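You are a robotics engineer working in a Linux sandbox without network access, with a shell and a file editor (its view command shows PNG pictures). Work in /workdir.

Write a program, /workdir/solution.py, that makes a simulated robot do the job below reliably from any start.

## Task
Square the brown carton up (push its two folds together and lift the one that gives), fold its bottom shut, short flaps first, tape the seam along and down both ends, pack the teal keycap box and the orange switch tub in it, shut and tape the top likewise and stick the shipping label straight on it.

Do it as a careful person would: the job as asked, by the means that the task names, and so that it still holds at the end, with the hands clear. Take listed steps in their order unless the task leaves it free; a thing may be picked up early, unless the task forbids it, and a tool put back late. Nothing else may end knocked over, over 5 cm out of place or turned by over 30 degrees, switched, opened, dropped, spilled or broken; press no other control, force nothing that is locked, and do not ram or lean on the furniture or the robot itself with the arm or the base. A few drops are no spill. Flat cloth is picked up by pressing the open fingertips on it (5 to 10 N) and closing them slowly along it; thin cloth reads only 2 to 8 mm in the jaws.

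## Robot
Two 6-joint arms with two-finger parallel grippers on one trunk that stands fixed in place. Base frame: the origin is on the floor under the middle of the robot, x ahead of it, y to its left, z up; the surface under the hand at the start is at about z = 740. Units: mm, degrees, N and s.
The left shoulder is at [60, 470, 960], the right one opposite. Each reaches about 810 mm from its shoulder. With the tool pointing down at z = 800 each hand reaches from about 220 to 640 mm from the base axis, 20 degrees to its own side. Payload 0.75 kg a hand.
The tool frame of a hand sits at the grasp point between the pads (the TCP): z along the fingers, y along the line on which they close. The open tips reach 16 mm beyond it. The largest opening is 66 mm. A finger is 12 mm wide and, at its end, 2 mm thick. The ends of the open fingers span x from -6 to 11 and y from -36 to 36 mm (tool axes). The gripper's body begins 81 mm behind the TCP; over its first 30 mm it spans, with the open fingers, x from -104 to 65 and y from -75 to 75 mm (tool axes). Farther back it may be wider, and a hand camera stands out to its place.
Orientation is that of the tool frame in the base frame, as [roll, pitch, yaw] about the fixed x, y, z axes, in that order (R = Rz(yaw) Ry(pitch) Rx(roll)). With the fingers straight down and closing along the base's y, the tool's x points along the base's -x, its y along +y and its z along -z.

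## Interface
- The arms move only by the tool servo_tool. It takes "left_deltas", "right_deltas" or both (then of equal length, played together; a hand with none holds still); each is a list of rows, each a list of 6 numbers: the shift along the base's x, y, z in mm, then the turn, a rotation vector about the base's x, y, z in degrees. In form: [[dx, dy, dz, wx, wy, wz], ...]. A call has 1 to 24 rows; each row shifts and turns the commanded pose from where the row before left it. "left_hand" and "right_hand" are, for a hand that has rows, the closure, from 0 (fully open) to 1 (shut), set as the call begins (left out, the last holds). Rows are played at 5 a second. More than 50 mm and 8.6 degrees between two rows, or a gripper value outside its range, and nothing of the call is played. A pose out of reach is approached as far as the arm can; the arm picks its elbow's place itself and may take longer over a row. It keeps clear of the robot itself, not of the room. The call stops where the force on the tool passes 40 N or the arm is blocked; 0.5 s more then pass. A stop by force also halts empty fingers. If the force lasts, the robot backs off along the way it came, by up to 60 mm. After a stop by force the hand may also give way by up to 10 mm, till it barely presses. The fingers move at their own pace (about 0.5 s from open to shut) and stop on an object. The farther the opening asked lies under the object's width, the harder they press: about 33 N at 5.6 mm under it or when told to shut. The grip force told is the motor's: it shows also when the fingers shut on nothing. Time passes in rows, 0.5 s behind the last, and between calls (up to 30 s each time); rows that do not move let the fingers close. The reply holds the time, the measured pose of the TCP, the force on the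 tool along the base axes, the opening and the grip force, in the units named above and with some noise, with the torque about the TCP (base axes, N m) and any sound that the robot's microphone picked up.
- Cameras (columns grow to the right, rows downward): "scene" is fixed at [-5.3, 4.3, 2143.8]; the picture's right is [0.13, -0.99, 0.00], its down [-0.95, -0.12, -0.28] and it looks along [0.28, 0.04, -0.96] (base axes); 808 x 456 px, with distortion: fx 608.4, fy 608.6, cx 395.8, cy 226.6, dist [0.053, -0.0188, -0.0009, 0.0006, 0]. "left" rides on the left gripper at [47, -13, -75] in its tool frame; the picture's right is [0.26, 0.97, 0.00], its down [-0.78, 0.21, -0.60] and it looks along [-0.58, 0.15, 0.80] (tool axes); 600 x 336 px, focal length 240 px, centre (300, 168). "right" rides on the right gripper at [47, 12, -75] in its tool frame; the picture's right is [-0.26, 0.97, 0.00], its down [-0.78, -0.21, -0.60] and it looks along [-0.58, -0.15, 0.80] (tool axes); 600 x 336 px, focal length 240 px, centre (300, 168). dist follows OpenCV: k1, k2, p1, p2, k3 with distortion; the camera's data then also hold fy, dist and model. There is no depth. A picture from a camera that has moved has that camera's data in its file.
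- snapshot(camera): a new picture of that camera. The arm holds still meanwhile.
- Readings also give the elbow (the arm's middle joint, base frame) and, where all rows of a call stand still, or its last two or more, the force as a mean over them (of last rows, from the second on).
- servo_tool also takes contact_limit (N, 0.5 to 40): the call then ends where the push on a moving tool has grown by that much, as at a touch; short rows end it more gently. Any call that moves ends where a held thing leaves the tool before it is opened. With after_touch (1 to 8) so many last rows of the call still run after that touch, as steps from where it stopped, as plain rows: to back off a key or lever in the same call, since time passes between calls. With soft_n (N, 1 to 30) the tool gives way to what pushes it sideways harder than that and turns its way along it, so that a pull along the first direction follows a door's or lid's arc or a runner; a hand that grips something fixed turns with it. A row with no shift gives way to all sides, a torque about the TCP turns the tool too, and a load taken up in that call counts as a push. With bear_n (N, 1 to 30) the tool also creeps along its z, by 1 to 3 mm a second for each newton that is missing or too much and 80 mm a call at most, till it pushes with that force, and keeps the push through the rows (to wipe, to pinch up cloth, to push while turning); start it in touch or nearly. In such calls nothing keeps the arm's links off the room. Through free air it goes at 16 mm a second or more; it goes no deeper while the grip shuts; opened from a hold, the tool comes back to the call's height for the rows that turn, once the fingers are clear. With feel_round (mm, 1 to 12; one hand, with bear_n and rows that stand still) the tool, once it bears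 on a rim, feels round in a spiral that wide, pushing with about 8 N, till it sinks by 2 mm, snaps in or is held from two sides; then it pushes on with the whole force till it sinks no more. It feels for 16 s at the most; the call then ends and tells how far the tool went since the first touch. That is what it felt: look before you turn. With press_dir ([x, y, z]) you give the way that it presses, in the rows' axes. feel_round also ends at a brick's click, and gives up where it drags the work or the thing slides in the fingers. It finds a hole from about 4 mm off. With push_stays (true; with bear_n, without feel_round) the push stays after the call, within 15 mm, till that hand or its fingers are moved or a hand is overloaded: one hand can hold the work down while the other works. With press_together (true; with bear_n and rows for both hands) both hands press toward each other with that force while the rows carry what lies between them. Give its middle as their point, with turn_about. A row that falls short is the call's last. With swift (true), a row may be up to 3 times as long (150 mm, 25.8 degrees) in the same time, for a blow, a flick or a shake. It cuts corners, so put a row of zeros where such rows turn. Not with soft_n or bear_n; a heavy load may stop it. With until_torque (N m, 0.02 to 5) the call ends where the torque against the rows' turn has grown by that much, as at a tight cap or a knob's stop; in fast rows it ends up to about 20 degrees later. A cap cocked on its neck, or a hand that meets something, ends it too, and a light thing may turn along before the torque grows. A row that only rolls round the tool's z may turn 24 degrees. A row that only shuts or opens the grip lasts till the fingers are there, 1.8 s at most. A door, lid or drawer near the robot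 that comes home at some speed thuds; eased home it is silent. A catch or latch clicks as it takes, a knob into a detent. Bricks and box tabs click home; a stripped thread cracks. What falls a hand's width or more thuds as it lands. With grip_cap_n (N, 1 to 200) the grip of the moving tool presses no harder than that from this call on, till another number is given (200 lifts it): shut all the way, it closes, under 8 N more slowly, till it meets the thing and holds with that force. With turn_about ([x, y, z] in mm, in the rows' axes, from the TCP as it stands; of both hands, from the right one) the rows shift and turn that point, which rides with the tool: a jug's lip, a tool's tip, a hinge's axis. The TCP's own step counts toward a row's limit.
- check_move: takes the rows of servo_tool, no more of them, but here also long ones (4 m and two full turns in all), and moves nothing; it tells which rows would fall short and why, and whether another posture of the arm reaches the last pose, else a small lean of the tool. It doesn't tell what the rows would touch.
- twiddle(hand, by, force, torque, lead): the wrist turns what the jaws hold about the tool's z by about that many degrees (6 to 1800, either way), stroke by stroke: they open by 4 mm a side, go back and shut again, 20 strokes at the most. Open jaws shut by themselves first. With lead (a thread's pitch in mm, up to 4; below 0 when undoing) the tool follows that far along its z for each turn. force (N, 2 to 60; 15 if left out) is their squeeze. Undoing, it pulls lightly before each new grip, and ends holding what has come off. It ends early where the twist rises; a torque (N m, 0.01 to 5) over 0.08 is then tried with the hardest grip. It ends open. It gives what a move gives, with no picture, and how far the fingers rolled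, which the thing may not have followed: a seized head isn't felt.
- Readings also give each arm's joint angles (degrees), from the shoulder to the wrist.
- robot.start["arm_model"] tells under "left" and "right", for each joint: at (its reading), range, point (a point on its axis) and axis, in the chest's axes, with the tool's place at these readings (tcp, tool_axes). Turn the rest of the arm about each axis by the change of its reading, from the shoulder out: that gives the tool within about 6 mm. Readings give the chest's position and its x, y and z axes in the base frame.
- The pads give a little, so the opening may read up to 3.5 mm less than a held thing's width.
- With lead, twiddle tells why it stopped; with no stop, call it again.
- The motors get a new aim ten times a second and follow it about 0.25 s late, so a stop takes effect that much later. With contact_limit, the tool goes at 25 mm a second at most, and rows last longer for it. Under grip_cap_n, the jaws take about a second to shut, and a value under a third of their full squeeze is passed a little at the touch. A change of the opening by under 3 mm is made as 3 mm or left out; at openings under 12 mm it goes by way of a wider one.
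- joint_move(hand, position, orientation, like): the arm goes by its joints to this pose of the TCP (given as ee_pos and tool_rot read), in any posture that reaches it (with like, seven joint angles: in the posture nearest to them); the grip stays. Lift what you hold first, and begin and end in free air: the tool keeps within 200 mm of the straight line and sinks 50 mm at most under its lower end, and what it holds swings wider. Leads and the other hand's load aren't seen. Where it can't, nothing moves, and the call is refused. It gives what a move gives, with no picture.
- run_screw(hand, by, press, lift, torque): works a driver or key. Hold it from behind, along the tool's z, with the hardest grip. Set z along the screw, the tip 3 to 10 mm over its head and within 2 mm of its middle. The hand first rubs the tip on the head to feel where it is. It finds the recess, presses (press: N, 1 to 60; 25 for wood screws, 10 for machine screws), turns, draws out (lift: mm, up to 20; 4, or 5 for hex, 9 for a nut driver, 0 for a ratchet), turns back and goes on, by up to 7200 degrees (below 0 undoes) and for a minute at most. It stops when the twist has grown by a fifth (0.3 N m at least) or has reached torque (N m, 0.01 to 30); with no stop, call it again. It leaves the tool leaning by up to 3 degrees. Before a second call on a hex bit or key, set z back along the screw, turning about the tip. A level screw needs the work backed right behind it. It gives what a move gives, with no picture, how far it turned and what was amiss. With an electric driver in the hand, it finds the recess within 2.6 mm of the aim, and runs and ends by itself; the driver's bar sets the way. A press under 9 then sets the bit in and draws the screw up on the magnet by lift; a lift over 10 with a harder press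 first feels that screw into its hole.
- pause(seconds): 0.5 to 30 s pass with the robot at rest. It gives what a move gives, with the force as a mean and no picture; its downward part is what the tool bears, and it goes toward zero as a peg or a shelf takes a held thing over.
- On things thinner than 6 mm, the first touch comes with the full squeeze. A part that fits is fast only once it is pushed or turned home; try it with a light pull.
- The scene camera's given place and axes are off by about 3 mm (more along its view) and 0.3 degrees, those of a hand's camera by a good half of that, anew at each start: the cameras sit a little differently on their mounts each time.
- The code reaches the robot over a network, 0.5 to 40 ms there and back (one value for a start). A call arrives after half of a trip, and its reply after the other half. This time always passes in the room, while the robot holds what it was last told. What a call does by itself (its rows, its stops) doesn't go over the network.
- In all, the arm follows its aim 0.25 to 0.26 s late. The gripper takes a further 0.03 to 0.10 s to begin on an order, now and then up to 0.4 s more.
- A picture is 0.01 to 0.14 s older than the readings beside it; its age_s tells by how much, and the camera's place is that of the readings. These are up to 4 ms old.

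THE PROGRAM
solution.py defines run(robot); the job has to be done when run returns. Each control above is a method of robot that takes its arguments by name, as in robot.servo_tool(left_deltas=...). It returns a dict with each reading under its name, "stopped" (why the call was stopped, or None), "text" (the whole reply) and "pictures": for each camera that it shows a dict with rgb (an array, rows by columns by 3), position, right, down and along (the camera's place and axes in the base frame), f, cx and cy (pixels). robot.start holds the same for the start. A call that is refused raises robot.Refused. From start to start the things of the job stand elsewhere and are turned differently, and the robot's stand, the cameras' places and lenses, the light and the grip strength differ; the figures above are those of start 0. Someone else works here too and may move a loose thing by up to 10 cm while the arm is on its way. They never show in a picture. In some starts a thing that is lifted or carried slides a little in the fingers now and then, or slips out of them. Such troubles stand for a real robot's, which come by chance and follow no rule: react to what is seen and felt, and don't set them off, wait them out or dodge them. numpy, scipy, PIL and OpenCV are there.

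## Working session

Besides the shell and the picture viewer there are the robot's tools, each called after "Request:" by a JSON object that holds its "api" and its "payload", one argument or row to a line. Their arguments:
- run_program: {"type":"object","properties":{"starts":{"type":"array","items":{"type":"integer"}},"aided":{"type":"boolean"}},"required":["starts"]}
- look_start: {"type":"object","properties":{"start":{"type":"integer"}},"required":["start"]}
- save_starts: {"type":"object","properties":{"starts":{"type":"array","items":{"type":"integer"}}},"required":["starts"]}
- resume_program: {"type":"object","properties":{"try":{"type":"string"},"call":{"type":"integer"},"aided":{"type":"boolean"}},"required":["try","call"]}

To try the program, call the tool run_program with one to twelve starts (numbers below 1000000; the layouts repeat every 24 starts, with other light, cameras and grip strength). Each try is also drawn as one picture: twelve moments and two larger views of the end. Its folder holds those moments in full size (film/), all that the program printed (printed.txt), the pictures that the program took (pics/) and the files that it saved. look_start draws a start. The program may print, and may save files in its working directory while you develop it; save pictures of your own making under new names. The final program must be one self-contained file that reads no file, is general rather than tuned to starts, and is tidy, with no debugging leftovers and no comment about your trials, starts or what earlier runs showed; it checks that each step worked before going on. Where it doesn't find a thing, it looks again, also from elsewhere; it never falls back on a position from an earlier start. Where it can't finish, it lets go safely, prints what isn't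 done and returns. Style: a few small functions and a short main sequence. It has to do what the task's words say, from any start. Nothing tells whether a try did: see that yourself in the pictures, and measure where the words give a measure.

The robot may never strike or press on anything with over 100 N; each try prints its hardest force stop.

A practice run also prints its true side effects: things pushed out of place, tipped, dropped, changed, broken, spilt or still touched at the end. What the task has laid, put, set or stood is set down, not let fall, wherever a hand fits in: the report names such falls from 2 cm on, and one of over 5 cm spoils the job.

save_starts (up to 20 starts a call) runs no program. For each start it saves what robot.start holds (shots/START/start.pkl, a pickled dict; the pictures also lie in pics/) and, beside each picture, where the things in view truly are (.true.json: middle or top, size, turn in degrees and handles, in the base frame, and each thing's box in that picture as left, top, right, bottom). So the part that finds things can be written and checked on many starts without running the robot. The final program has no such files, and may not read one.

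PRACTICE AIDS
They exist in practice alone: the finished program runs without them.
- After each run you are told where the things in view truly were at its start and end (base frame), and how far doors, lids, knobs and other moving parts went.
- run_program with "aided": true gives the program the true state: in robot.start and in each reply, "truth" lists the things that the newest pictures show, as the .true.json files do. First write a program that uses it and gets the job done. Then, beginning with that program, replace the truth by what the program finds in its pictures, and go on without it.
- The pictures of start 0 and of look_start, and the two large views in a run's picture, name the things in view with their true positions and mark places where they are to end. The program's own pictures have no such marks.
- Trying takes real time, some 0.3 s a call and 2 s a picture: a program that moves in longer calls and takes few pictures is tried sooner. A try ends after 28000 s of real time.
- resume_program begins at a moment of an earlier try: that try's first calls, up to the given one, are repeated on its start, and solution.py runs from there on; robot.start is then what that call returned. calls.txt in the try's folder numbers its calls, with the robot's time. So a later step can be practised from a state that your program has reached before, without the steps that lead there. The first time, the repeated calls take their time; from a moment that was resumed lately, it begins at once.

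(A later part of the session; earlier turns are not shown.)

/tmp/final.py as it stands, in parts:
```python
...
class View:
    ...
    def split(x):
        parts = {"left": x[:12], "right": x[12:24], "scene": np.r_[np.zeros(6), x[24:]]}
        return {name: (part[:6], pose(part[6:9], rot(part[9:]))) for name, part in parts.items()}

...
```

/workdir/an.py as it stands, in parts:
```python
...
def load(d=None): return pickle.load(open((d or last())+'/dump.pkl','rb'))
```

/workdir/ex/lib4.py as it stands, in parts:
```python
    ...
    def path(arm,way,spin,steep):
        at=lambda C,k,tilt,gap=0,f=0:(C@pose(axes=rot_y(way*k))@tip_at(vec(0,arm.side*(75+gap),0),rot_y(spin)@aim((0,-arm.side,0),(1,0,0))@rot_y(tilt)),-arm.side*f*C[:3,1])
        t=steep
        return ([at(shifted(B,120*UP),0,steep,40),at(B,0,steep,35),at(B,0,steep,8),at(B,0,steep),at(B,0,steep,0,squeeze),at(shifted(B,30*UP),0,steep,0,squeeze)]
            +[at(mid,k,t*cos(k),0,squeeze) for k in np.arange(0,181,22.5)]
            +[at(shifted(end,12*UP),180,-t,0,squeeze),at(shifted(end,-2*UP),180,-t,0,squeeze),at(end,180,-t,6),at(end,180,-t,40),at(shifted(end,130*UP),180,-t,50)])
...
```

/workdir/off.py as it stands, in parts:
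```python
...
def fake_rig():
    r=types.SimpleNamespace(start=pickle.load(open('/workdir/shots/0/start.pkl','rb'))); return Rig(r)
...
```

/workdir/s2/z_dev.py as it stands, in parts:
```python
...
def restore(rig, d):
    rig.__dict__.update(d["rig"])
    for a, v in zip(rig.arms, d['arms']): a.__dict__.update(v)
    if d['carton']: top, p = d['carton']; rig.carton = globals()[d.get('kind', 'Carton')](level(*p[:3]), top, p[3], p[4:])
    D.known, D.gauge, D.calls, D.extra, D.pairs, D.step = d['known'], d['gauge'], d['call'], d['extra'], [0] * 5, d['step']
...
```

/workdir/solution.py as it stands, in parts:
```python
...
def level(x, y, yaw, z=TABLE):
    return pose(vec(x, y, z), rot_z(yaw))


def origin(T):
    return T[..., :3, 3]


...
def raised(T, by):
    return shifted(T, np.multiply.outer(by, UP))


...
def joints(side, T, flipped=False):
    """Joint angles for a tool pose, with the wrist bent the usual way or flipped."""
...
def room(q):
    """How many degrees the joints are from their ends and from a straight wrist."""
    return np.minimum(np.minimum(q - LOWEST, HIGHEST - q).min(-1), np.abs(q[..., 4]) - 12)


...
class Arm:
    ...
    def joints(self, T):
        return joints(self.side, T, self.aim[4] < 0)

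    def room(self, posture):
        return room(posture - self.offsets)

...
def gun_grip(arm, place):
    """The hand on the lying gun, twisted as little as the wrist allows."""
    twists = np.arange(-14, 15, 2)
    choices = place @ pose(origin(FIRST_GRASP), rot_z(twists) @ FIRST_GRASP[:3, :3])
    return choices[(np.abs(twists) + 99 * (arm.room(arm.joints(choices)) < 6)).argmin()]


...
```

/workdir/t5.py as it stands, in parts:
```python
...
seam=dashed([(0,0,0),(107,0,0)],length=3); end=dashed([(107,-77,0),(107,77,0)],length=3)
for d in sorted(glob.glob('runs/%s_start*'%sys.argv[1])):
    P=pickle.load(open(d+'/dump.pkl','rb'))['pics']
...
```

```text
truly, parts that move: brown carton right bottom flap turns from 90 (shut) to 0 (open) degrees: -0 at the start, -0 to 108 on the way, 89.7 at the end; brown carton back bottom flap turns from 90 (shut) to 0 (open) degrees: 0 at the start, -0.9 to 90.3 on the way, 90 at the end; brown carton front bottom flap turns from 90 (shut) to 0 (open) degrees: 0 at the start, -4.8 to 90.3 on the way, 90 at the end; brown carton left bottom flap turns from 90 (shut) to 0 (open) degrees: 0 at the start, 0 to 111.9 on the way, 89.7 at the end; brown carton right wall turns from 90 (shut) to 0 (open) degrees: 2 at the start, 2 to 91 on the way, 88.7 at the end; brown carton back wall turns from 90 (shut) to 0 (open) degrees: 178 at the start, 89 to 178 on the way, 91.3 at the end; brown carton left wall turns from 90 (shut) to 0 (open) degrees: 2 at the start, 2 to 91 on the way, 88.7 at the end; brown carton back top flap turns from 90 (shut) to 0 (open) degrees: 0 at the start, -80.8 to 90.3 on the way, 90.1 at the end

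start 106: the program ran to its end; ended at 1341 s after 831 calls; force stops 0; side effects: none; picture: runs/109_start106/film.png
truly, at the start (base frame, mm): brown carton middle [450.0, 317.0, 742.0], turned 8.0 degrees; teal keycap box middle [337.0, -155.0, 756.0], turned -174.0 degrees; brown carton inside top [455.0, 277.0, 818.0], turned 8.0 degrees; orange switch tub middle [354.0, 69.0, 771.0], turned -106.0 degrees; shipping label middle [569.0, 70.0, 815.0], turned -71.0 degrees; brown carton left wall middle [420.0, 313.0, 748.0], turned to 2.0 degrees (shut 90.0, open 0.0); brown carton left top flap middle [409.0, 392.0, 748.0], turned to 0.0 degrees (shut 90.0, open 0.0); brown carton left bottom flap middle [431.0, 233.0, 748.0], turned to 0.0 degrees (shut 90.0, open 0.0); brown carton front top flap middle [439.0, 400.0, 742.0], turned to 0.1 degrees (shut 90.0, open 0.0); brown carton front bottom flap middle [461.0, 234.0, 742.0], turned to 0.0 degrees (shut 90.0, open 0.0); label feeder middle [600.0, 81.0, 777.0], turned -71.0 degrees; brown carton back wall middle [599.0, 337.0, 751.0], turned to 178.0 degrees (shut 90.0, open 0.0); brown carton back top flap middle [587.0, 420.0, 751.0], turned to 0.0 degrees (shut 90.0, open 0.0); blue tape gun middle [467.0, 554.0, 769.0], turned 2.0 degrees; brown carton back bottom flap middle [610.0, 254.0, 751.0], turned to 0.0 degrees (shut 90.0, open 0.0)
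truly, at the end (base frame, mm): brown carton middle [298.0, 149.0, 787.0], turned 44.0 degrees; shipping label middle [366.0, 75.0, 835.0], turned -47.0 degrees; sticker roll middle [366.0, -450.0, 752.0], turned 90.0 degrees; blue tape gun middle [475.0, 551.0, 769.0], turned -4.0 degrees; brown carton right top flap middle [402.0, 141.0, 829.0], turned to 89.8 degrees (shut 90.0, open 0.0); brown carton front top flap middle [324.0, 121.0, 833.0], turned to 90.2 degrees (shut 90.0, open 0.0); teal t-shirt middle [550.0, -705.0, 742.0], its own corners (two of the hem, then the upper outer ends) [[281.0, -536.0, 742.0], [300.0, -900.0, 743.0], [691.0, -972.0, 743.0], [662.0, -424.0, 743.0]], the middle of its top edge [774.0, -693.0, 742.0], 100% lying open; brown carton right wall middle [429.0, 168.0, 787.0], turned to 88.8 degrees (shut 90.0, open 0.0); brown carton back top flap middle [379.0, 67.0, 833.0], turned to 90.1 degrees (shut 90.0, open 0.0)
truly, parts that move: brown carton left wall turns from 90 (shut) to 0 (open) degrees: 2 at the start, 2 to 90.5 on the way, 88.8 at the end; brown carton left top flap turns from 90 (shut) to 0 (open) degrees: 0 at the start, 0 to 105.1 on the way, 89.8 at the end; brown carton left bottom flap turns from 90 (shut) to 0 (open) degrees: 0 at the start, 0 to 108.3 on the way, 89.7 at the end; brown carton front top flap turns from 90 (shut) to 0 (open) degrees: 0.1 at the start, -76.4 to 90.3 on the way, 90.2 at the end; brown carton front bottom flap turns from 90 (shut) to 0 (open) degrees: 0 at the start, -6.3 to 90.3 on the way, 90 at the end; brown carton back wall turns from 90 (shut) to 0 (open) degrees: 178 at the start, 89.5 to 178 on the way, 91.2 at the end; brown carton back top flap turns from 90 (shut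) to 0 (open) degrees: 0 at the start, -78.8 to 90.3 on the way, 90.1 at the end; brown carton back bottom flap turns from 90 (shut) to 0 (open) degrees: 0 at the start, -1 to 90.3 on the way, 89.9 at the end

start 107: the program ran to its end; ended at 1213 s after 757 calls; force stops 0; side effects: none; picture: runs/109_start107/film.png
truly, at the start (base frame, mm): teal keycap box middle [320.0, -137.0, 756.0], turned -95.0 degrees; brown carton inside top [339.0, 173.0, 818.0], turned -59.0 degrees; orange switch tub middle [428.0, -144.0, 771.0], turned 175.0 degrees; shipping label middle [555.0, -90.0, 815.0], turned -74.0 degrees; brown carton left wall middle [357.0, 219.0, 748.0], turned to 2.0 degrees (shut 90.0, open 0.0); brown carton left bottom flap middle [289.0, 179.0, 748.0], turned to 0.0 degrees (shut 90.0, open 0.0); brown carton left top flap middle [426.0, 260.0, 748.0], turned to 0.0 degrees (shut 90.0, open 0.0); brown carton front bottom flap middle [301.0, 151.0, 742.0], turned to 0.0 degrees (shut 90.0, open 0.0); brown carton front top flap middle [445.0, 236.0, 742.0], turned to 0.0 degrees (shut 90.0, open 0.0); brown carton back bottom flap middle [377.0, 22.0, 751.0], turned to 0.0 degrees (shut 90.0, open 0.0); brown carton back wall middle [449.0, 65.0, 751.0], turned to 178.0 degrees (shut 90.0, open 0.0); brown carton back top flap middle [521.0, 107.0, 751.0], turned to 0.0 degrees (shut 90.0, open 0.0); label feeder middle [587.0, -81.0, 777.0], turned -74.0 degrees; blue tape gun middle [443.0, 512.0, 769.0], turned 11.0 degrees
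truly, at the end (base frame, mm): brown carton middle [331.0, 126.0, 787.0], turned 43.0 degrees; shipping label middle [365.0, 86.0, 835.0], turned -47.0 degrees; sticker roll middle [366.0, -500.0, 752.0], turned 90.0 degrees; blue tape gun middle [453.0, 514.0, 769.0], turned 14.0 degrees; teal t-shirt middle [550.0, -755.0, 742.0], its own corners (two of the hem, then the upper outer ends) [[281.0, -586.0, 742.0], [300.0, -950.0, 743.0], [691.0, -1022.0, 743.0], [662.0, -474.0, 743.0]], the middle of its top edge [774.0, -743.0, 742.0], 100% lying open; brown carton front top flap middle [357.0, 98.0, 833.0], turned to 90.2 degrees (shut 90.0, open 0.0); brown carton right top flap middle [435.0, 118.0, 829.0], turned to 89.9 degrees (shut 90.0, open 0.0); brown carton right wall middle [462.0, 144.0, 787.0], turned to 89.1 degrees (shut 90.0, open 0.0)
truly, parts that move: brown carton left wall turns from 90 (shut) to 0 (open) degrees: 2 at the start, 2 to 91.9 on the way, 89.1 at the end; brown carton left bottom flap turns from 90 (shut) to 0 (open) degrees: 0 at the start, 0 to 110.1 on the way, 89.7 at the end; brown carton left top flap turns from 90 (shut) to 0 (open) degrees: 0 at the start, 0 to 109.1 on the way, 89.9 at the end; brown carton front bottom flap turns from 90 (shut) to 0 (open) degrees: 0 at the start, -3.4 to 90.3 on the way, 90 at the end; brown carton front top flap turns from 90 (shut) to 0 (open) degrees: 0 at the start, -82.5 to 90.3 on the way, 90.2 at the end; brown carton back bottom flap turns from 90 (shut) to 0 (open) degrees: 0 at the start, -0.6 to 90.3 on the way, 90 at the end; brown carton back wall turns from 90 (shut) to 0 (open) degrees: 178 at the start, 88.1 to 178 on the way, 90.9 at the end; brown carton back top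 flap turns from 90 (shut) to 0 (open) degrees: 0 at the start, -79.3 to 90.3 on the way, 90.1 at the end
```

```bash
cd /workdir; cat > ends.py <<'E'
import sys,glob,cv2,numpy as np,os
ims=[]
for d in sorted(glob.glob('runs/%s_start*'%sys.argv[1]),key=lambda d:int(d.split('start')[1])):
    f=sorted(glob.glob(d+'/film/*.png'))[-1]; im=cv2.imread(f); h,w=im.shape[:2]
    im=cv2.resize(im[int(.3*h):,int(.2*w):int(.75*w)],(400,286),interpolation=cv2.INTER_AREA); cv2.putText(im,d.split('start')[1],(4,20),0,.7,(0,255,255),2); ims.append(im)
while len(ims)%4: ims.append(ims[0]*0)
cv2.imwrite('v/a.png',np.vstack([np.hstack(ims[i:i+4]) for i in range(0,len(ims),4)]))
E
python3 ends.py 109; grep -h TROUBLE runs/109_*/log.txt | cut -c1-200; for s in 96 97 98 99 100 101 102 103 104 105 106 107; do echo $s $(grep -h -E "^(tape|inside|label) " runs/109_start$s/log.txt | grep -v "in hand" | sed -E 's/\] \[.*//' | tr -s ' ' | tr '\n' '|' | cut -c1-260); done; grep -n -B8 TROUBLE runs/109_start101/log.txt | cut -c1-170
```

```text
TROUBLE tape_seam a move fell short: stopped in row 5 (left hand): the force on the tool passed its limit at 45 N #309 [('raise_gun', 1961), ('take_hold', 1223)]
96 tape [65 67 59 58 62 62 57 55 50 49 41 43 34 36|inside keycap box [np.int64(5568), np.int64(0)]|inside switch tub [np.int64(7392), np.int64(2320)]|tape [62 64 56 60 60 60 58 55 54 51 43 42 42 40|label [ -8. 29. -77.] -1.0|
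97 tape [76 79 56 59 60 57 55 54 52 45 43 45 31 32|inside keycap box [np.int64(5392), np.int64(0)]|inside switch tub [np.int64(7328), np.int64(2032)]|tape [55 61 55 56 60 59 56 55 52 51 50 51 43 43|label [ -7. 23. -77.] -1.6|
98 tape [68 72 55 57 56 58 56 56 55 55 56 58 45 43|inside keycap box [np.int64(4944), np.int64(0)]|inside switch tub [np.int64(6512), np.int64(2144)]|tape [71 69 56 57 57 58 56 56 54 52 50 51 35 36|label [ -6. 24. -77.] 1.4|
99 tape [68 72 59 60 61 58 55 52 49 52 52 52 37 35|inside keycap box [np.int64(5456), np.int64(0)]|inside switch tub [np.int64(7296), np.int64(2112)]|tape [63 60 56 56 57 60 58 54 53 51 44 44 38 37|label [ -9. -27. -77.] 0.4|
100 tape [70 74 44 48 51 54 56 58 58 58 60 59 39 40|inside keycap box [np.int64(5216), np.int64(0)]|inside switch tub [np.int64(6400), np.int64(2048)]|tape [69 70 43 47 52 53 56 56 56 55 53 53 38 36|label [ -6. 24. -77.] -1.6|
101 tape [69 71 63 64 67 65 63 61 61 59 57 58 39 38|inside keycap box [np.int64(5424), np.int64(0)]|inside switch tub [np.int64(7760), np.int64(2144)]|tape [51 54 57 59 60 62 60 60 58 53 54 52 42 42|label [ -3. -24. -77.] -3.2|
102 tape [62 71 59 62 62 61 60 57 54 51 49 51 47 40|inside keycap box [np.int64(5552), np.int64(0)]|inside switch tub [np.int64(7264), np.int64(2048)]|tape [56 55 56 58 59 59 60 59 58 56 57 57 40 39|label [ -3. -24. -77.] -0.2|
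103 tape [71 72 58 59 62 61 57 55 52 48 52 52 37 36|inside keycap box [np.int64(5408), np.int64(0)]|inside switch tub [np.int64(7328), np.int64(2144)]|tape [68 65 57 57 61 61 58 57 54 50 48 47 41 41|label [ -5. 23. -77.] -2.0|
104 tape [68 72 37 40 44 47 51 51 52 52 52 53 36 35|inside keycap box [np.int64(5408), np.int64(0)]|inside switch tub [np.int64(8144), np.int64(2016)]|tape [62 65 35 39 43 46 50 51 52 52 49 50 38 40|label [ -7. 26. -77.] -2.1|
105 tape [70 75 56 57 59 57 58 57 55 57 58 58 36 39|inside keycap box [np.int64(5440), np.int64(0)]|inside switch tub [np.int64(6560), np.int64(1952)]|tape [65 69 57 57 60 60 56 54 51 49 38 50 38 36|label [-16. 21. -77.] 2.6|
106 tape [81 82 57 60 63 60 59 56 53 45 45 45 44 48|inside keycap box [np.int64(5248), np.int64(0)]|inside switch tub [np.int64(6688), np.int64(2048)]|tape [68 71 55 57 60 59 58 56 53 46 44 43 36 35|label [ -4. -23. -77.] -1.1|
107 tape [69 77 57 59 61 60 56 53 50 47 40 40 36 36|inside keycap box [np.int64(5232), np.int64(0)]|inside switch tub [np.int64(7328), np.int64(1904)]|tape [62 66 56 61 61 59 58 53 52 42 42 42 37 37|label [ -4. 24. -77.] -0.4|
385- #305 overviews:942 l[ 327  536 1006] e[ 0 -1  0] F[5 1 1] w66.0    
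386- #306 overviews:942    
387- #307 PIC 58 scene
388- #308 PIC 59 left
389-find tape gun m0.75 q0.39 [448 605] 14
390-find upended tape gun m0.54 q0.10 [356 567] 10
391-find overturned tape gun m0.78 q0.17 [360 563] -167
392- #309 park:677 r[ 277 -570 1001] e[ 0  1 -5] F[0 1 0] w65.8    
393:TROUBLE tape_seam a move fell short: stopped in row 5 (left hand): the force on the tool passed its limit at 45 N #309 [('raise_gun', 1961), ('take_hold', 1223)]
```

View /workdir/v/a.png

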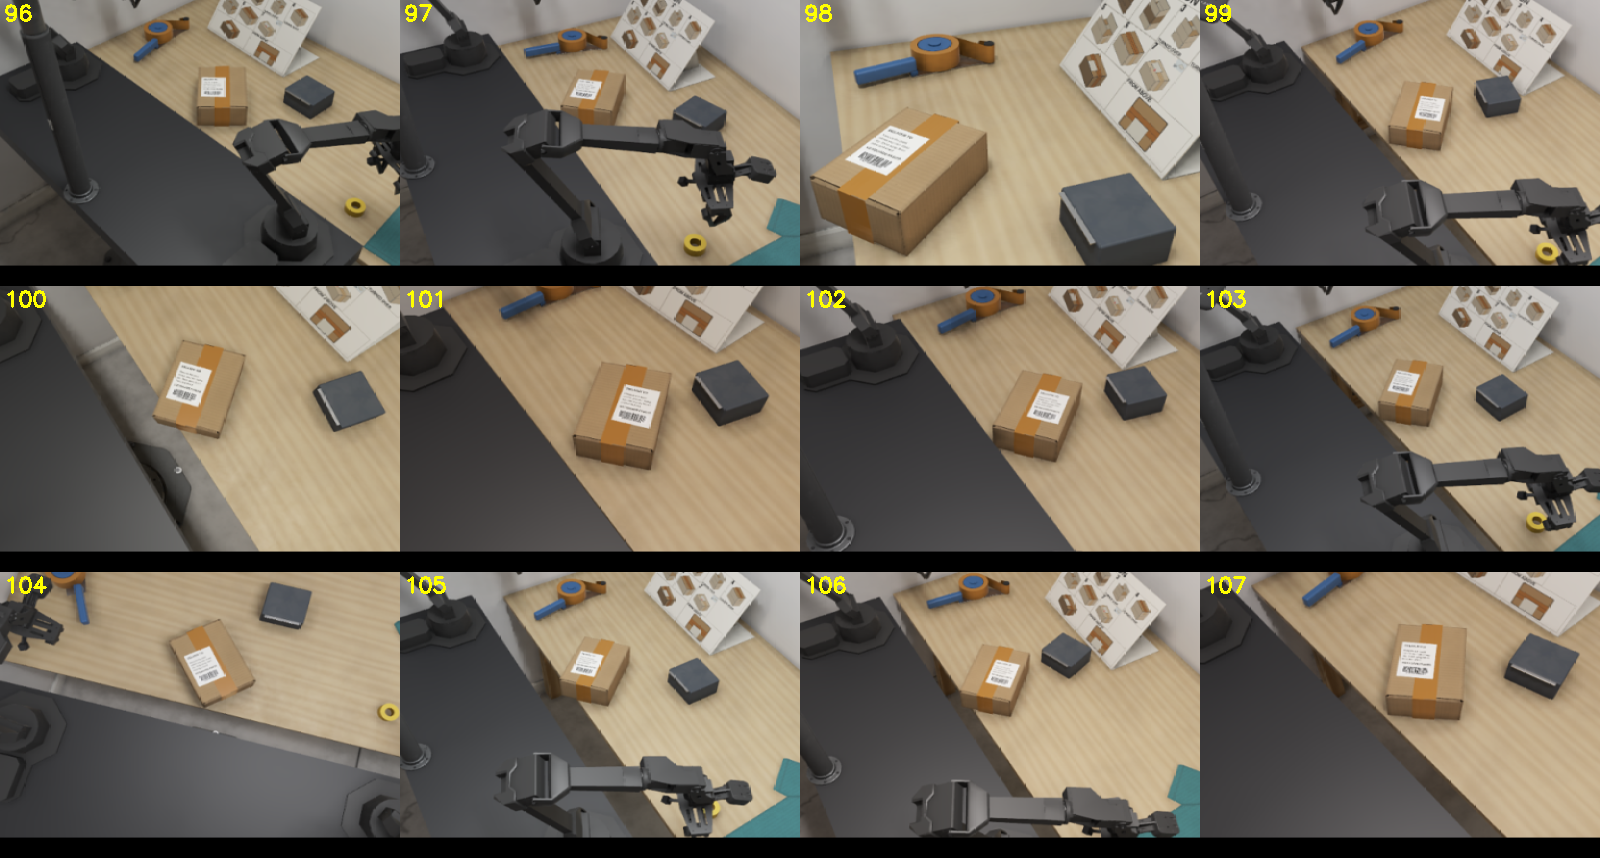

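```bash
cd /workdir; awk 'NR>=345 && NR<=384' runs/109_start101/log.txt | cut -c1-150; grep -n "tape gun m" runs/109_start101/log.txt | grep -v -E "upended|overturned" | head -12
```

```text
 plan views_of_carton:1069 l 19
 plan views_of_carton:1069 r 19
 #278 views_of_carton:1069 l[ 328  249 1156] e[-1  0  1] F[-6  2 -4] w66.0    
 #279 views_of_carton:1069 r[ 316 -130 1120] e[ 0  0 -2] F[ 0  0 -4] w65.8    
 #280 views_of_carton:1069    
 #281 PIC 50 scene
 #282 PIC 51 left
 #283 PIC 52 right
carton #283 P50 q0.32 [355  82  42   1  89  50  83  48] 
site taping_scores:1924 [356.  80.] 42 margins [17, 11] score 9 here 9
 #284 park:677 r[ 277 -571 1003] e[ 0  0 -3] F[ 4 -2  2] w65.8    
 plan overviews:942 l 19
 #285 overviews:942 l[ 328  539 1006] e[1 2 0] F[4 3 2] w66.0    
 #286 overviews:942    
 #287 PIC 53 scene
 #288 PIC 54 left
find tape gun m0.74 q0.40 [436 601] 14
find upended tape gun m0.53 q0.11 [342 562] 11
find overturned tape gun m0.78 q0.17 [366 563] -167
 #289 park:677 r[ 276 -571 1002] e[-1  0 -3] F[ 3 -1  0] w65.8    
can rise 5.0 [ 94.  93.  89.  74.  59.  48.  36.  67. 108. 138. 146. 141. 144. 120.  94. 108.]
 #290 raise_gun:1960 l[444 579 889] e[0 1 0] F[-7 -1  0] w66.0    
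 #291 raise_gun:1960    
 #292 PIC 55 scene
 #293 PIC 56 left
find tape gun m0.74 q0.43 [437 602] 14
 #294 raise_gun:1960 l[404 577 809] e[0 1 0] F[1 0 2] w49.9    
 #295 raise_gun:1960 l[404 576 808] e[-1  0 -1] F[-6 -1  1] w49.9    
 #296 raise_gun:1960 l[405 577 809] e[0 1 0] F[-1  0 -3] w49.9    
 #297 PIC 57 left
find tape gun m0.60 q0.34 [436 603] 14
still tape gun 1.0
 #298 take_hold:1223 l[418 581 798] e[14  5 35] F[-1  0 -2] w49.9  STOP stopped in row 5 (left hand): the force on the tool passed its limit at 45 N (
 #299 withdraw:1119 l[417 581 798] e[-1  0  0] F[0 0 0] w66.0    
 #300 withdraw:1119 r[ 275 -571 1001] e[-2  0 -4] F[ 0 -1  0] w65.8    
 #301 draw_back:1110 l[415 580 893] e[3 1 6] F[ 0  0 -4] w66.0    
 #302 draw_back:1110 r[ 268 -567 1087] e[-1  0 -4] F[-1  0 -4] w65.8    
 #303 park:677 r[ 278 -570 1004] e[ 1  1 -2] F[1 0 3] w65.8    
 plan overviews:942 l 19
 #304 overviews:942 l[ 329  537 1010] e[2 0 5] F[5 2 2] w66.0    
75:find tape gun m0.74 q0.36 [436 601] 15
361:find tape gun m0.74 q0.40 [436 601] 14
370:find tape gun m0.74 q0.43 [437 602] 14
375:find tape gun m0.60 q0.34 [436 603] 14
389:find tape gun m0.75 q0.39 [448 605] 14
414:find tape gun m0.74 q0.39 [448 605] 14
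423:find tape gun m0.74 q0.42 [449 606] 14
429:find tape gun m0.57 q0.35 [449 606] 14
551:find tape gun m0.78 q0.38 [454 596] 4
848:find tape gun m0.78 q0.39 [453 595] 4
857:find tape gun m0.76 q0.42 [455 596] 4
863:find tape gun m0.57 q0.34 [454 598] 4
```

```bash
cd /workdir; grep -E "^ *(29[4-9]|30[01]|31[4-9]|32[0-2])\b" runs/109_start101/calls.txt | cut -c1-420; awk 'NR>=424 && NR<=436' runs/109_start101/log.txt | cut -c1-150; sed -n '/^def chain/,/^def rows/p' s2/a_geom.py | head -60; python3 sh.py 109_101 56,57,59 3 .85
```

```text
294 463.6 s servo_tool
295 464.3 s servo_tool
296 465.0 s servo_tool
297 465.1 s snapshot
298 467.5 s servo_tool
299 468.4 s servo_tool
300 469.1 s servo_tool
301 471.2 s servo_tool
314 494.2 s servo_tool
315 497.5 s servo_tool
316 498.6 s pause
317 498.6 s snapshot
318 498.6 s snapshot
319 498.6 s snapshot
320 505.0 s servo_tool
321 507.7 s servo_tool
322 508.8 s pause
 #330 raise_gun:1960 l[417 581 810] e[0 1 1] F[2 0 1] w49.9    
 #331 raise_gun:1960 l[415 580 807] e[-1  1 -1] F[-1  1  0] w49.9    
 #332 raise_gun:1960 l[417 579 808] e[ 0 -1  0] F[-5 -2  1] w49.9    
 #333 raise_gun:1960 l[417 580 808] e[0 1 0] F[ 7  2 -3] w49.9    
 #334 PIC 67 left
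find tape gun m0.57 q0.35 [449 606] 14
still tape gun 0.0
 #335 take_hold:1223 l[416 580 765] e[-1  0  1] F[0 0 3] w49.9    
 #336 take_hold:1226 l[415 579 763] e[-2 -1  0] F[0 0 3] w23.7    
 #337 raise_gun:1965 l[479 586 889] e[0 1 1] F[-8 -1 -2] w23.7    
 #338 raise_gun:1966 l[480 586 890] e[1 1 2] F[-7 -1 -1] w23.0    
 #339 raise_gun:1967 l[436 533 902] e[ 66 103 -71] F[10  1 -4] w22.5    
 #340 raise_gun:1967 l[399 476 916] e[ 29  47 -57] F[ 8 -1 -3] w22.3    
def chain(side, q):
    """Elbow, wrist and tool pose at the joint angles q."""
    q = np.moveaxis(q, -1, 0)
    R = rot_z(-side * q[0]) @ rot_y(q[1])
    elbow = shoulder(side) + R @ UPPER_ARM
    R = R @ rot_y(q[2])
    wrist = elbow + FOREARM * R[..., 2]
    R = R @ rot_z(-side * q[3]) @ rot_y(q[4]) @ rot_z(-side * q[5])
    return elbow, wrist, pose(wrist + HAND * R[..., 2], R)


def forward(side, q):
    return chain(side, q)[2]


def joints(side, T, flipped=False):
    """Joint angles for a tool pose, with the wrist bent the usual way or flipped."""
    x, y, z = np.moveaxis(apply(T, (0, 0, -HAND)) - shoulder(side), -1, 0)
    upper, reach, lean = norm(UPPER_ARM), norm(vec(x, y, z)), bearing(z, np.hypot(x, y))
    lift = lean - arccos((upper ** 2 + reach ** 2 - FOREARM ** 2) / (2 * upper * reach)) - bearing(*UPPER_ARM[::-2])
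    dip = lean + arccos((FOREARM ** 2 + reach ** 2 - upper ** 2) / (2 * FOREARM * reach))
    M = (rot_z(bearing(x, y)) @ rot_y(dip)).swapaxes(-1, -2) @ T[..., :3, :3]
    sign = -1 if flipped else 1
    return vec(-side * bearing(x, y), lift, dip - lift, -side * bearing(sign * M[..., 0, 2], sign * M[..., 1, 2]),
               sign * arccos(M[..., 2, 2]), -side * bearing(-sign * M[..., 2, 0], sign * M[..., 2, 1]))


def room(q):
    """How many degrees the joints are from their ends and from a straight wrist."""
    return np.minimum(np.minimum(q - LOWEST, HIGHEST - q).min(-1), np.abs(q[..., 4]) - 12)
```

View /workdir/v/a.png

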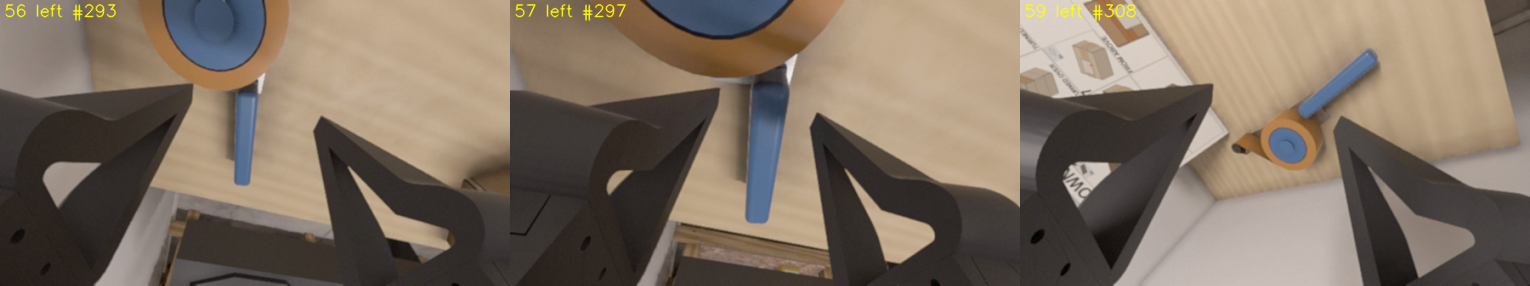

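```bash
cd /workdir; cat > /tmp/t1.py <<'E'
import sys; sys.path.insert(0,'/workdir')
from off import *
import solution as S, glob
rig=fake_rig()
fs=sorted(glob.glob('/workdir/runs/109_start101/state_*.pkl'),key=lambda f:float(f[:-4].split('_')[-1]))
S.restore(rig,pickle.load(open(fs[4],'rb')))
arm=rig.left; np.set_printoptions(precision=1,suppress=True)
print(S.LOWEST,S.HIGHEST,arm.offsets,arm.trim)
for place in (level(437,602,14),level(449,606,14)):
    g=S.gun_grip(arm,place)
    for up in (45,20,0):
        q=arm.joints(raised(g,up))-arm.offsets; print(q,S.room(q), origin(raised(g,up)))
E
python3 /tmp/t1.py; grep -n "def note" -A16 s2/z_dev.py | cut -c1-200; grep "#298" runs/109_start101/log.txt; grep -h "take_hold:1223 l" runs/10[69]*/log.txt | sed -E 's/.*e\[/e[/' | cut -c1-24 | awk '{printf "%s | ", $0}' | tr -s ' ' | cut -c1-1800
```

```text
[-175. -104.   16. -175. -105. -175.] [175.  70. 178. 175. 126. 175.] [-0.1 -0.   0.1 -0.7  0.4 -0.8] [0. 0. 0. 0. 0. 0.]
[-17.1  18.7 117.4   0.7  43.5 167.6] 7.391969100649845 [404.2 576.3 809. ]
[-17.1  22.3 118.    0.7  39.2 167.6] 7.391969100649845 [404.2 576.3 784. ]
[-17.1  25.4 118.2   0.7  36.  167.6] 7.391969100649845 [404.2 576.3 764. ]
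[-17.1  20.4 114.4   0.7  44.7 167.6] 7.4351336948324445 [416.2 580.3 809. ]
[-17.1  23.9 115.    0.7  40.6 167.6] 7.4351336948324445 [416.2 580.3 784. ]
[-17.1  26.9 115.2   0.7  37.5 167.6] 7.4351336948324445 [416.2 580.3 764. ]
17:def note(rig, r, args):
18-    arms = [a for a in rig.arms if a.name + '_deltas' in args or args.get('hand') == a.name]
19-    s = ' #%d %s ' % (D.calls, where())
20-    for a in arms: s += '%s%s e%s F%s w%.1f ' % (a.name[0], np.int32(origin(a.pose)), np.int32(np.rint(difference(a.target, a.pose)[:3])), np.int32(r[a.name + '_ft_force']), a.opening); D.grip = ma
21-    for t in D.truth or []:
22-        if rig.left.weight and t['name'] == 'blue tape gun': s += 'slip%s ' % np.int32(np.rint(true_slip(rig, t)[0]))
23-    for t in D.truth or []:
24-        n = t['name']
25-        if 'centre' in t and n.split()[-1] in ('box', 'tub', 'gun', 'carton', 'feeder', 'wall'):
26-            if n in D.last and norm(np.subtract(t['centre'], D.last[n][0])) > 30 and abs(t['centre'][2] - D.last[n][0][2]) < 3 and not any(len(a.held) for a in rig.arms if norm(origin(a.pose) - t['
27-                log('MOVED', n, D.last[n], t['centre'], '#%d' % D.calls, where(), [np.int32(origin(a.pose) - D.last[n][0]) for a in rig.arms]) if D.calls - D.last[n][1] < 4 and (not n.endswith('wal
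28-            D.last[n] = t['centre'], D.calls
29-    extra = [l for l in r['text'].split('\n') if not l.startswith(('left', 'right', 'chest', 't:', 'truth', 'stops so far', 'stopped in row'))]
30-    log(s, ('STOP ' + r['stopped'][:120]) if r['stopped'] else '', extra or '', tstate())
31-def keep(rig, v):
32-    D.pics.append(dict(cam=v.name, rgb=cv2.imencode('.jpg', v.rgb, [cv2.IMWRITE_JPEG_QUALITY, 97, cv2.IMWRITE_JPEG_SAMPLING_FACTOR, cv2.IMWRITE_JPEG_SAMPLING_FACTOR_444])[1], pose=v.pose, focal=v.f
33-        q={a.name: a.q + a.offsets for a in rig.arms}, opening={a.name: a.opening for a in rig.arms}, truth=D.truth, call=D.calls, gauge=D.gauge, carton=rig.carton and (rig.carton.top, rig.carton.s
 #298 take_hold:1223 l[418 581 798] e[14  5 35] F[-1  0 -2] w49.9  STOP stopped in row 5 (left hand): the force on the tool passed its limit at 45 N (the readings are from after the stop); the  
e[ 0 -1 -1] F[ 1 -1 2] | e[0 1 0] F[0 1 2] w49.8 | e[-1 1 -1] F[0 0 4] w49 | e[-1 -1 -1] F[ 0 -1 2] | e[ 0 -2 0] F[2 1 2] w49 | e[1 1 0] F[1 0 2] w49.9 | e[-2 1 -2] F[-1 0 1] | e[-1 2 -1] F[1 0 3] w49 | e[-1 -2 -1] F[1 0 2] w50 | e[0 0 1] F[2 0 2] w50.0 | e[-1 -1 0] F[1 0 3] w50 | e[ 1 0 -1] F[2 0 2] w49 | e[ 0 -1 0] F[1 1 2] w49 | e[0 0 1] F[1 0 3] w49.8 | e[0 0 1] F[ 0 -1 2] w66 | e[-1 -1 0] F[0 1 2] w49 | e[-2 1 0] F[0 0 2] w49 | e[-1 0 0] F[0 0 2] w50 | e[ 0 2 -1] F[1 0 2] w49 | e[1 1 0] F[0 0 2] w66.0 | e[ 0 -1 1] F[0 0 2] w50 | e[-2 -2 -2] F[0 0 1] w50 | e[-3 -3 -4] F[0 0 5] w49 | e[-1 0 0] F[0 0 1] w49 | e[0 1 0] F[-4 2 2] w65 | e[0 2 1] F[1 0 3] w50.0 | e[ 0 -1 0] F[1 0 1] w50 | e[1 1 1] F[0 0 2] w49.9 | e[ 0 -1 0] F[1 0 3] w49 | e[2 0 0] F[0 0 1] w49.6 | e[1 1 1] F[2 0 2] w49.7 | e[14 5 35] F[-1 0 -2] | e[-1 0 1] F[0 0 3] w49 | e[0 1 0] F[0 0 1] w49.9 | e[-1 1 1] F[0 0 3] w50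 | e[1 0 0] F[1 1 3] w50.0 | e[-1 -2 0] F[1 0 3] w50 | e[-1 0 2] F[1 0 2] w49 | e[-1 0 -1] F[1 0 2] w49 | e[1 0 1] F[0 0 3] w50.2 | e[-1 -2 0] F[0 0 2] w49 | e[ 2 0 -1] F[1 0 3] w50 | e[ 0 -2 0] F[1 0 3] w49 | e[1 0 2] F[0 2 1] w50.2 | e[ 1 -1 0] F[0 0 2] w49 | e[ 1 -1 0] F[2 0 2] w49 | e[ 0 0 -1] F[0 0 2] w50 | e[ 0 -1 1] F[1 0 2] w50 | e[-2 0 0] F[-1 1 4] | e[-1 -1 -1] F[1 0 3] w50 | e[ 0 -2 0] F[2 0 2] w50 | e[0 0 0] F[1 1 2] w50.0 | e[-3 0 -1] F[-1 0 2] | e[ 1 -2 -1] F[0 1 2] w50 | 
```

Request:
{"api": "run_program", "payload": {
  "starts": [108,109,110,111,112,113,114,115,116,117,118,119]
}}

```text
start 108: the program ran to its end; ended at 1236 s after 761 calls; force stops 0; side effects: none; picture: runs/110_start108/film.png
truly, at the start (base frame, mm): teal keycap box middle [316.0, -106.0, 756.0], turned 72.0 degrees; brown carton inside top [409.0, 263.0, 818.0], turned -78.0 degrees; orange switch tub middle [435.0, -69.0, 771.0], turned 76.0 degrees; shipping label middle [601.0, -49.0, 815.0], turned -109.0 degrees; brown carton left bottom flap middle [363.0, 285.0, 748.0], turned to 0.0 degrees (shut 90.0, open 0.0); brown carton left wall middle [441.0, 301.0, 748.0], turned to 2.0 degrees (shut 90.0, open 0.0); brown carton front bottom flap middle [365.0, 254.0, 742.0], turned to 0.0 degrees (shut 90.0, open 0.0); brown carton back bottom flap middle [396.0, 108.0, 751.0], turned to 0.0 degrees (shut 90.0, open 0.0); brown carton left top flap middle [520.0, 317.0, 748.0], turned to 0.0 degrees (shut 90.0, open 0.0); brown carton front top flap middle [529.0, 288.0, 742.0], turned to 0.0 degrees (shut 90.0, open 0.0); brown carton back wall middle [478.0, 125.0, 751.0], turned to 178.0 degrees (shut 90.0, open 0.0); brown carton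 back top flap middle [560.0, 142.0, 751.0], turned to 0.0 degrees (shut 90.0, open 0.0); blue tape gun middle [514.0, 509.0, 769.0], turned -2.0 degrees; label feeder middle [632.0, -60.0, 777.0], turned -109.0 degrees
truly, at the end (base frame, mm): brown carton middle [329.0, 119.0, 787.0], turned 42.0 degrees; shipping label middle [362.0, 78.0, 835.0], turned -50.0 degrees; sticker roll middle [366.0, -450.0, 752.0], turned 90.0 degrees; blue tape gun middle [521.0, 504.0, 769.0], turned -5.0 degrees; teal t-shirt middle [550.0, -704.0, 742.0], its own corners (two of the hem, then the upper outer ends) [[281.0, -536.0, 742.0], [301.0, -900.0, 743.0], [692.0, -972.0, 743.0], [663.0, -424.0, 743.0]], the middle of its top edge [774.0, -693.0, 742.0], 100% lying open; brown carton front top flap middle [354.0, 90.0, 833.0], turned to 90.2 degrees (shut 90.0, open 0.0); brown carton right top flap middle [433.0, 107.0, 829.0], turned to 89.9 degrees (shut 90.0, open 0.0); brown carton right wall middle [461.0, 133.0, 787.0], turned to 88.7 degrees (shut 90.0, open 0.0)
truly, parts that move: brown carton left bottom flap turns from 90 (shut) to 0 (open) degrees: 0 at the start, 0 to 110.6 on the way, 89.7 at the end; brown carton left wall turns from 90 (shut) to 0 (open) degrees: 2 at the start, 2 to 92.5 on the way, 88.7 at the end; brown carton front bottom flap turns from 90 (shut) to 0 (open) degrees: 0 at the start, -3.5 to 90.3 on the way, 90 at the end; brown carton back bottom flap turns from 90 (shut) to 0 (open) degrees: 0 at the start, -0.6 to 90.3 on the way, 90 at the end; brown carton left top flap turns from 90 (shut) to 0 (open) degrees: 0 at the start, 0 to 107.1 on the way, 89.9 at the end; brown carton front top flap turns from 90 (shut) to 0 (open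) degrees: 0 at the start, -80.6 to 90.3 on the way, 90.2 at the end; brown carton back wall turns from 90 (shut) to 0 (open) degrees: 178 at the start, 87.6 to 178 on the way, 91.3 at the end; brown carton back top flap turns from 90 (shut) to 0 (open) degrees: 0 at the start, -76 to 90.3 on the way, 90.1 at the end

start 109: the program ran to its end; ended at 1270 s after 795 calls; force stops 0; side effects: none; picture: runs/110_start109/film.png
truly, at the start (base frame, mm): teal keycap box middle [337.0, -137.0, 756.0], turned -83.0 degrees; brown carton inside top [373.0, 253.0, 818.0], turned -117.0 degrees; orange switch tub middle [558.0, 171.0, 771.0], turned 93.0 degrees; shipping label middle [427.0, -118.0, 815.0], turned -75.0 degrees; brown carton left wall middle [422.0, 262.0, 748.0], turned to 2.0 degrees (shut 90.0, open 0.0); brown carton left bottom flap middle [351.0, 298.0, 748.0], turned to 0.0 degrees (shut 90.0, open 0.0); label feeder middle [459.0, -110.0, 777.0], turned -75.0 degrees; brown carton front bottom flap middle [334.0, 273.0, 742.0], turned to 0.0 degrees (shut 90.0, open 0.0); brown carton left top flap middle [493.0, 226.0, 748.0], turned to 0.0 degrees (shut 90.0, open 0.0); brown carton back wall middle [341.0, 102.0, 751.0], turned to 178.0 degrees (shut 90.0, open 0.0); brown carton back top flap middle [416.0, 64.0, 751.0], turned to 0.0 degrees (shut 90.0, open 0.0); brown carton front top flap middle [483.0, 198.0, 742.0], turned to 0.0 degrees (shut 90.0, open 0.0); brown carton back bottom flap middle [266.0, 139.0, 751.0], turned to 0.0 degrees (shut 90.0, open 0.0); blue tape gun middle [426.0, 514.0, 769.0], turned 10.0 degrees; carton leaflet middle [772.0, 257.0, 873.0], turned -87.0 degrees
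truly, at the end (base frame, mm): brown carton middle [324.0, 135.0, 787.0], turned 43.0 degrees; shipping label middle [356.0, 95.0, 835.0], turned -49.0 degrees; sticker roll middle [316.0, -500.0, 752.0], turned 90.0 degrees; blue tape gun middle [431.0, 518.0, 769.0], turned 12.0 degrees; teal t-shirt middle [500.0, -755.0, 742.0], its own corners (two of the hem, then the upper outer ends) [[231.0, -586.0, 742.0], [250.0, -950.0, 743.0], [641.0, -1022.0, 743.0], [612.0, -474.0, 743.0]], the middle of its top edge [724.0, -743.0, 742.0], 100% lying open; brown carton front top flap middle [350.0, 107.0, 833.0], turned to 90.1 degrees (shut 90.0, open 0.0); brown carton right top flap middle [428.0, 126.0, 829.0], turned to 89.8 degrees (shut 90.0, open 0.0); brown carton right wall middle [456.0, 153.0, 787.0], turned to 88.9 degrees (shut 90.0, open 0.0)
truly, parts that move: brown carton left wall turns from 90 (shut) to 0 (open) degrees: 2 at the start, 2 to 91.3 on the way, 88.9 at the end; brown carton left bottom flap turns from 90 (shut) to 0 (open) degrees: 0 at the start, 0 to 110.2 on the way, 89.7 at the end; brown carton front bottom flap turns from 90 (shut) to 0 (open) degrees: 0 at the start, -3.6 to 90.3 on the way, 89.9 at the end; brown carton left top flap turns from 90 (shut) to 0 (open) degrees: 0 at the start, 0 to 105.5 on the way, 89.8 at the end; brown carton back wall turns from 90 (shut) to 0 (open) degrees: 178 at the start, 88.7 to 178 on the way, 91.1 at the end; brown carton back top flap turns from 90 (shut) to 0 (open) degrees: 0 at the start, -77.5 to 90.3 on the way, 90.1 at the end; brown carton front top flap turns from 90 (shut) to 0 (open) degrees: 0 at the start, -79.5 to 90.3 on the way, 90.1 at the end; brown carton back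 bottom flap turns from 90 (shut) to 0 (open) degrees: 0 at the start, -0.6 to 90.3 on the way, 90 at the end

start 110: the program ran to its end; ended at 1283 s after 775 calls; force stops 0; side effects: none; picture: runs/110_start110/film.png
truly, at the start (base frame, mm): teal keycap box middle [321.0, -121.0, 756.0], turned -93.0 degrees; brown carton inside top [342.0, 279.0, 818.0], turned -74.0 degrees; orange switch tub middle [413.0, -47.0, 771.0], turned -21.0 degrees; shipping label middle [571.0, -1.0, 815.0], turned -82.0 degrees; brown carton back bottom flap middle [342.0, 123.0, 751.0], turned to 0.0 degrees (shut 90.0, open 0.0); brown carton left top flap middle [448.0, 342.0, 748.0], turned to 0.0 degrees (shut 90.0, open 0.0); brown carton left wall middle [371.0, 319.0, 748.0], turned to 2.0 degrees (shut 90.0, open 0.0); brown carton front top flap middle [460.0, 314.0, 742.0], turned to 0.0 degrees (shut 90.0, open 0.0); brown carton back wall middle [422.0, 146.0, 751.0], turned to 178.0 degrees (shut 90.0, open 0.0); blue tape gun middle [461.0, 559.0, 769.0], turned 19.0 degrees; brown carton left bottom flap middle [295.0, 296.0, 748.0], turned to 0.0 degrees (shut 90.0, open 0.0); brown carton right top flap middle [507.0, 140.0, 744.0], turned to -0.0 degrees (shut 90.0, open 0.0); brown carton back top flap middle [503.0, 170.0, 751.0], turned to 0.0 degrees (shut 90.0, open 0.0); brown carton front bottom flap middle [300.0, 266.0, 742.0], turned to 0.0 degrees (shut 90.0, open 0.0); label feeder middle [604.0, 3.0, 777.0], turned -82.0 degrees; carton leaflet middle [809.0, 206.0, 873.0], turned -93.0 degrees
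truly, at the end (base frame, mm): brown carton middle [326.0, 116.0, 787.0], turned 46.0 degrees; shipping label middle [397.0, 45.0, 835.0], turned -45.0 degrees; sticker roll middle [366.0, -450.0, 752.0], turned 90.0 degrees; blue tape gun middle [471.0, 561.0, 769.0], turned 20.0 degrees; teal t-shirt middle [550.0, -704.0, 742.0], its own corners (two of the hem, then the upper outer ends) [[281.0, -536.0, 742.0], [301.0, -900.0, 743.0], [692.0, -972.0, 743.0], [663.0, -424.0, 743.0]], the middle of its top edge [774.0, -693.0, 742.0], 100% lying open; brown carton right top flap middle [431.0, 112.0, 829.0], turned to 89.8 degrees (shut 90.0, open 0.0); brown carton front top flap middle [354.0, 89.0, 833.0], turned to 90.1 degrees (shut 90.0, open 0.0); brown carton right wall middle [457.0, 140.0, 787.0], turned to 88.8 degrees (shut 90.0, open 0.0)
truly, parts that move: brown carton back bottom flap turns from 90 (shut) to 0 (open) degrees: 0 at the start, -0.7 to 90.3 on the way, 90 at the end; brown carton left top flap turns from 90 (shut) to 0 (open) degrees: 0 at the start, 0 to 103.7 on the way, 89.8 at the end; brown carton left wall turns from 90 (shut) to 0 (open) degrees: 2 at the start, 2 to 90.5 on the way, 88.8 at the end; brown carton front top flap turns from 90 (shut) to 0 (open) degrees: 0 at the start, -79.2 to 90.3 on the way, 90.1 at the end; brown carton back wall turns from 90 (shut) to 0 (open) degrees: 178 at the start, 89.5 to 178 on the way, 91.2 at the end; brown carton left bottom flap turns from 90 (shut) to 0 (open) degrees: 0 at the start, 0 to 109.9 on the way, 89.7 at the end; brown carton right top flap turns from 90 (shut) to 0 (open) degrees: -0 at the start, -0 to 105.9 on the way, 89.8 at the end; brown carton back top flap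 turns from 90 (shut) to 0 (open) degrees: 0 at the start, -79.2 to 90.3 on the way, 90.1 at the end

start 111: the program ran to its end; ended at 1237 s after 781 calls; force stops 0; side effects: none; picture: runs/110_start111/film.png
truly, at the start (base frame, mm): teal keycap box middle [335.0, -184.0, 756.0], turned 76.0 degrees; brown carton inside top [406.0, 270.0, 818.0], turned -90.0 degrees; orange switch tub middle [347.0, -42.0, 771.0], turned -75.0 degrees; shipping label middle [554.0, -105.0, 815.0], turned -90.0 degrees; brown carton right bottom flap middle [366.0, 90.0, 744.0], turned to -0.0 degrees (shut 90.0, open 0.0); brown carton back bottom flap middle [362.0, 120.0, 751.0], turned to 0.0 degrees (shut 90.0, open 0.0); brown carton back wall middle [446.0, 120.0, 751.0], turned to 178.0 degrees (shut 90.0, open 0.0); brown carton back top flap middle [530.0, 120.0, 751.0], turned to 0.0 degrees (shut 90.0, open 0.0); label feeder middle [587.0, -105.0, 777.0], turned -90.0 degrees; brown carton left bottom flap middle [366.0, 300.0, 748.0], turned to 0.0 degrees (shut 90.0, open 0.0); brown carton front bottom flap middle [362.0, 270.0, 742.0], turned to 0.0 degrees (shut 90.0, open 0.0); brown carton left wall middle [446.0, 300.0, 748.0], turned to 2.0 degrees (shut 90.0, open 0.0); brown carton left top flap middle [526.0, 300.0, 748.0], turned to 0.0 degrees (shut 90.0, open 0.0); brown carton front top flap middle [530.0, 270.0, 742.0], turned to 0.0 degrees (shut 90.0, open 0.0); blue tape gun middle [430.0, 489.0, 769.0], turned 10.0 degrees
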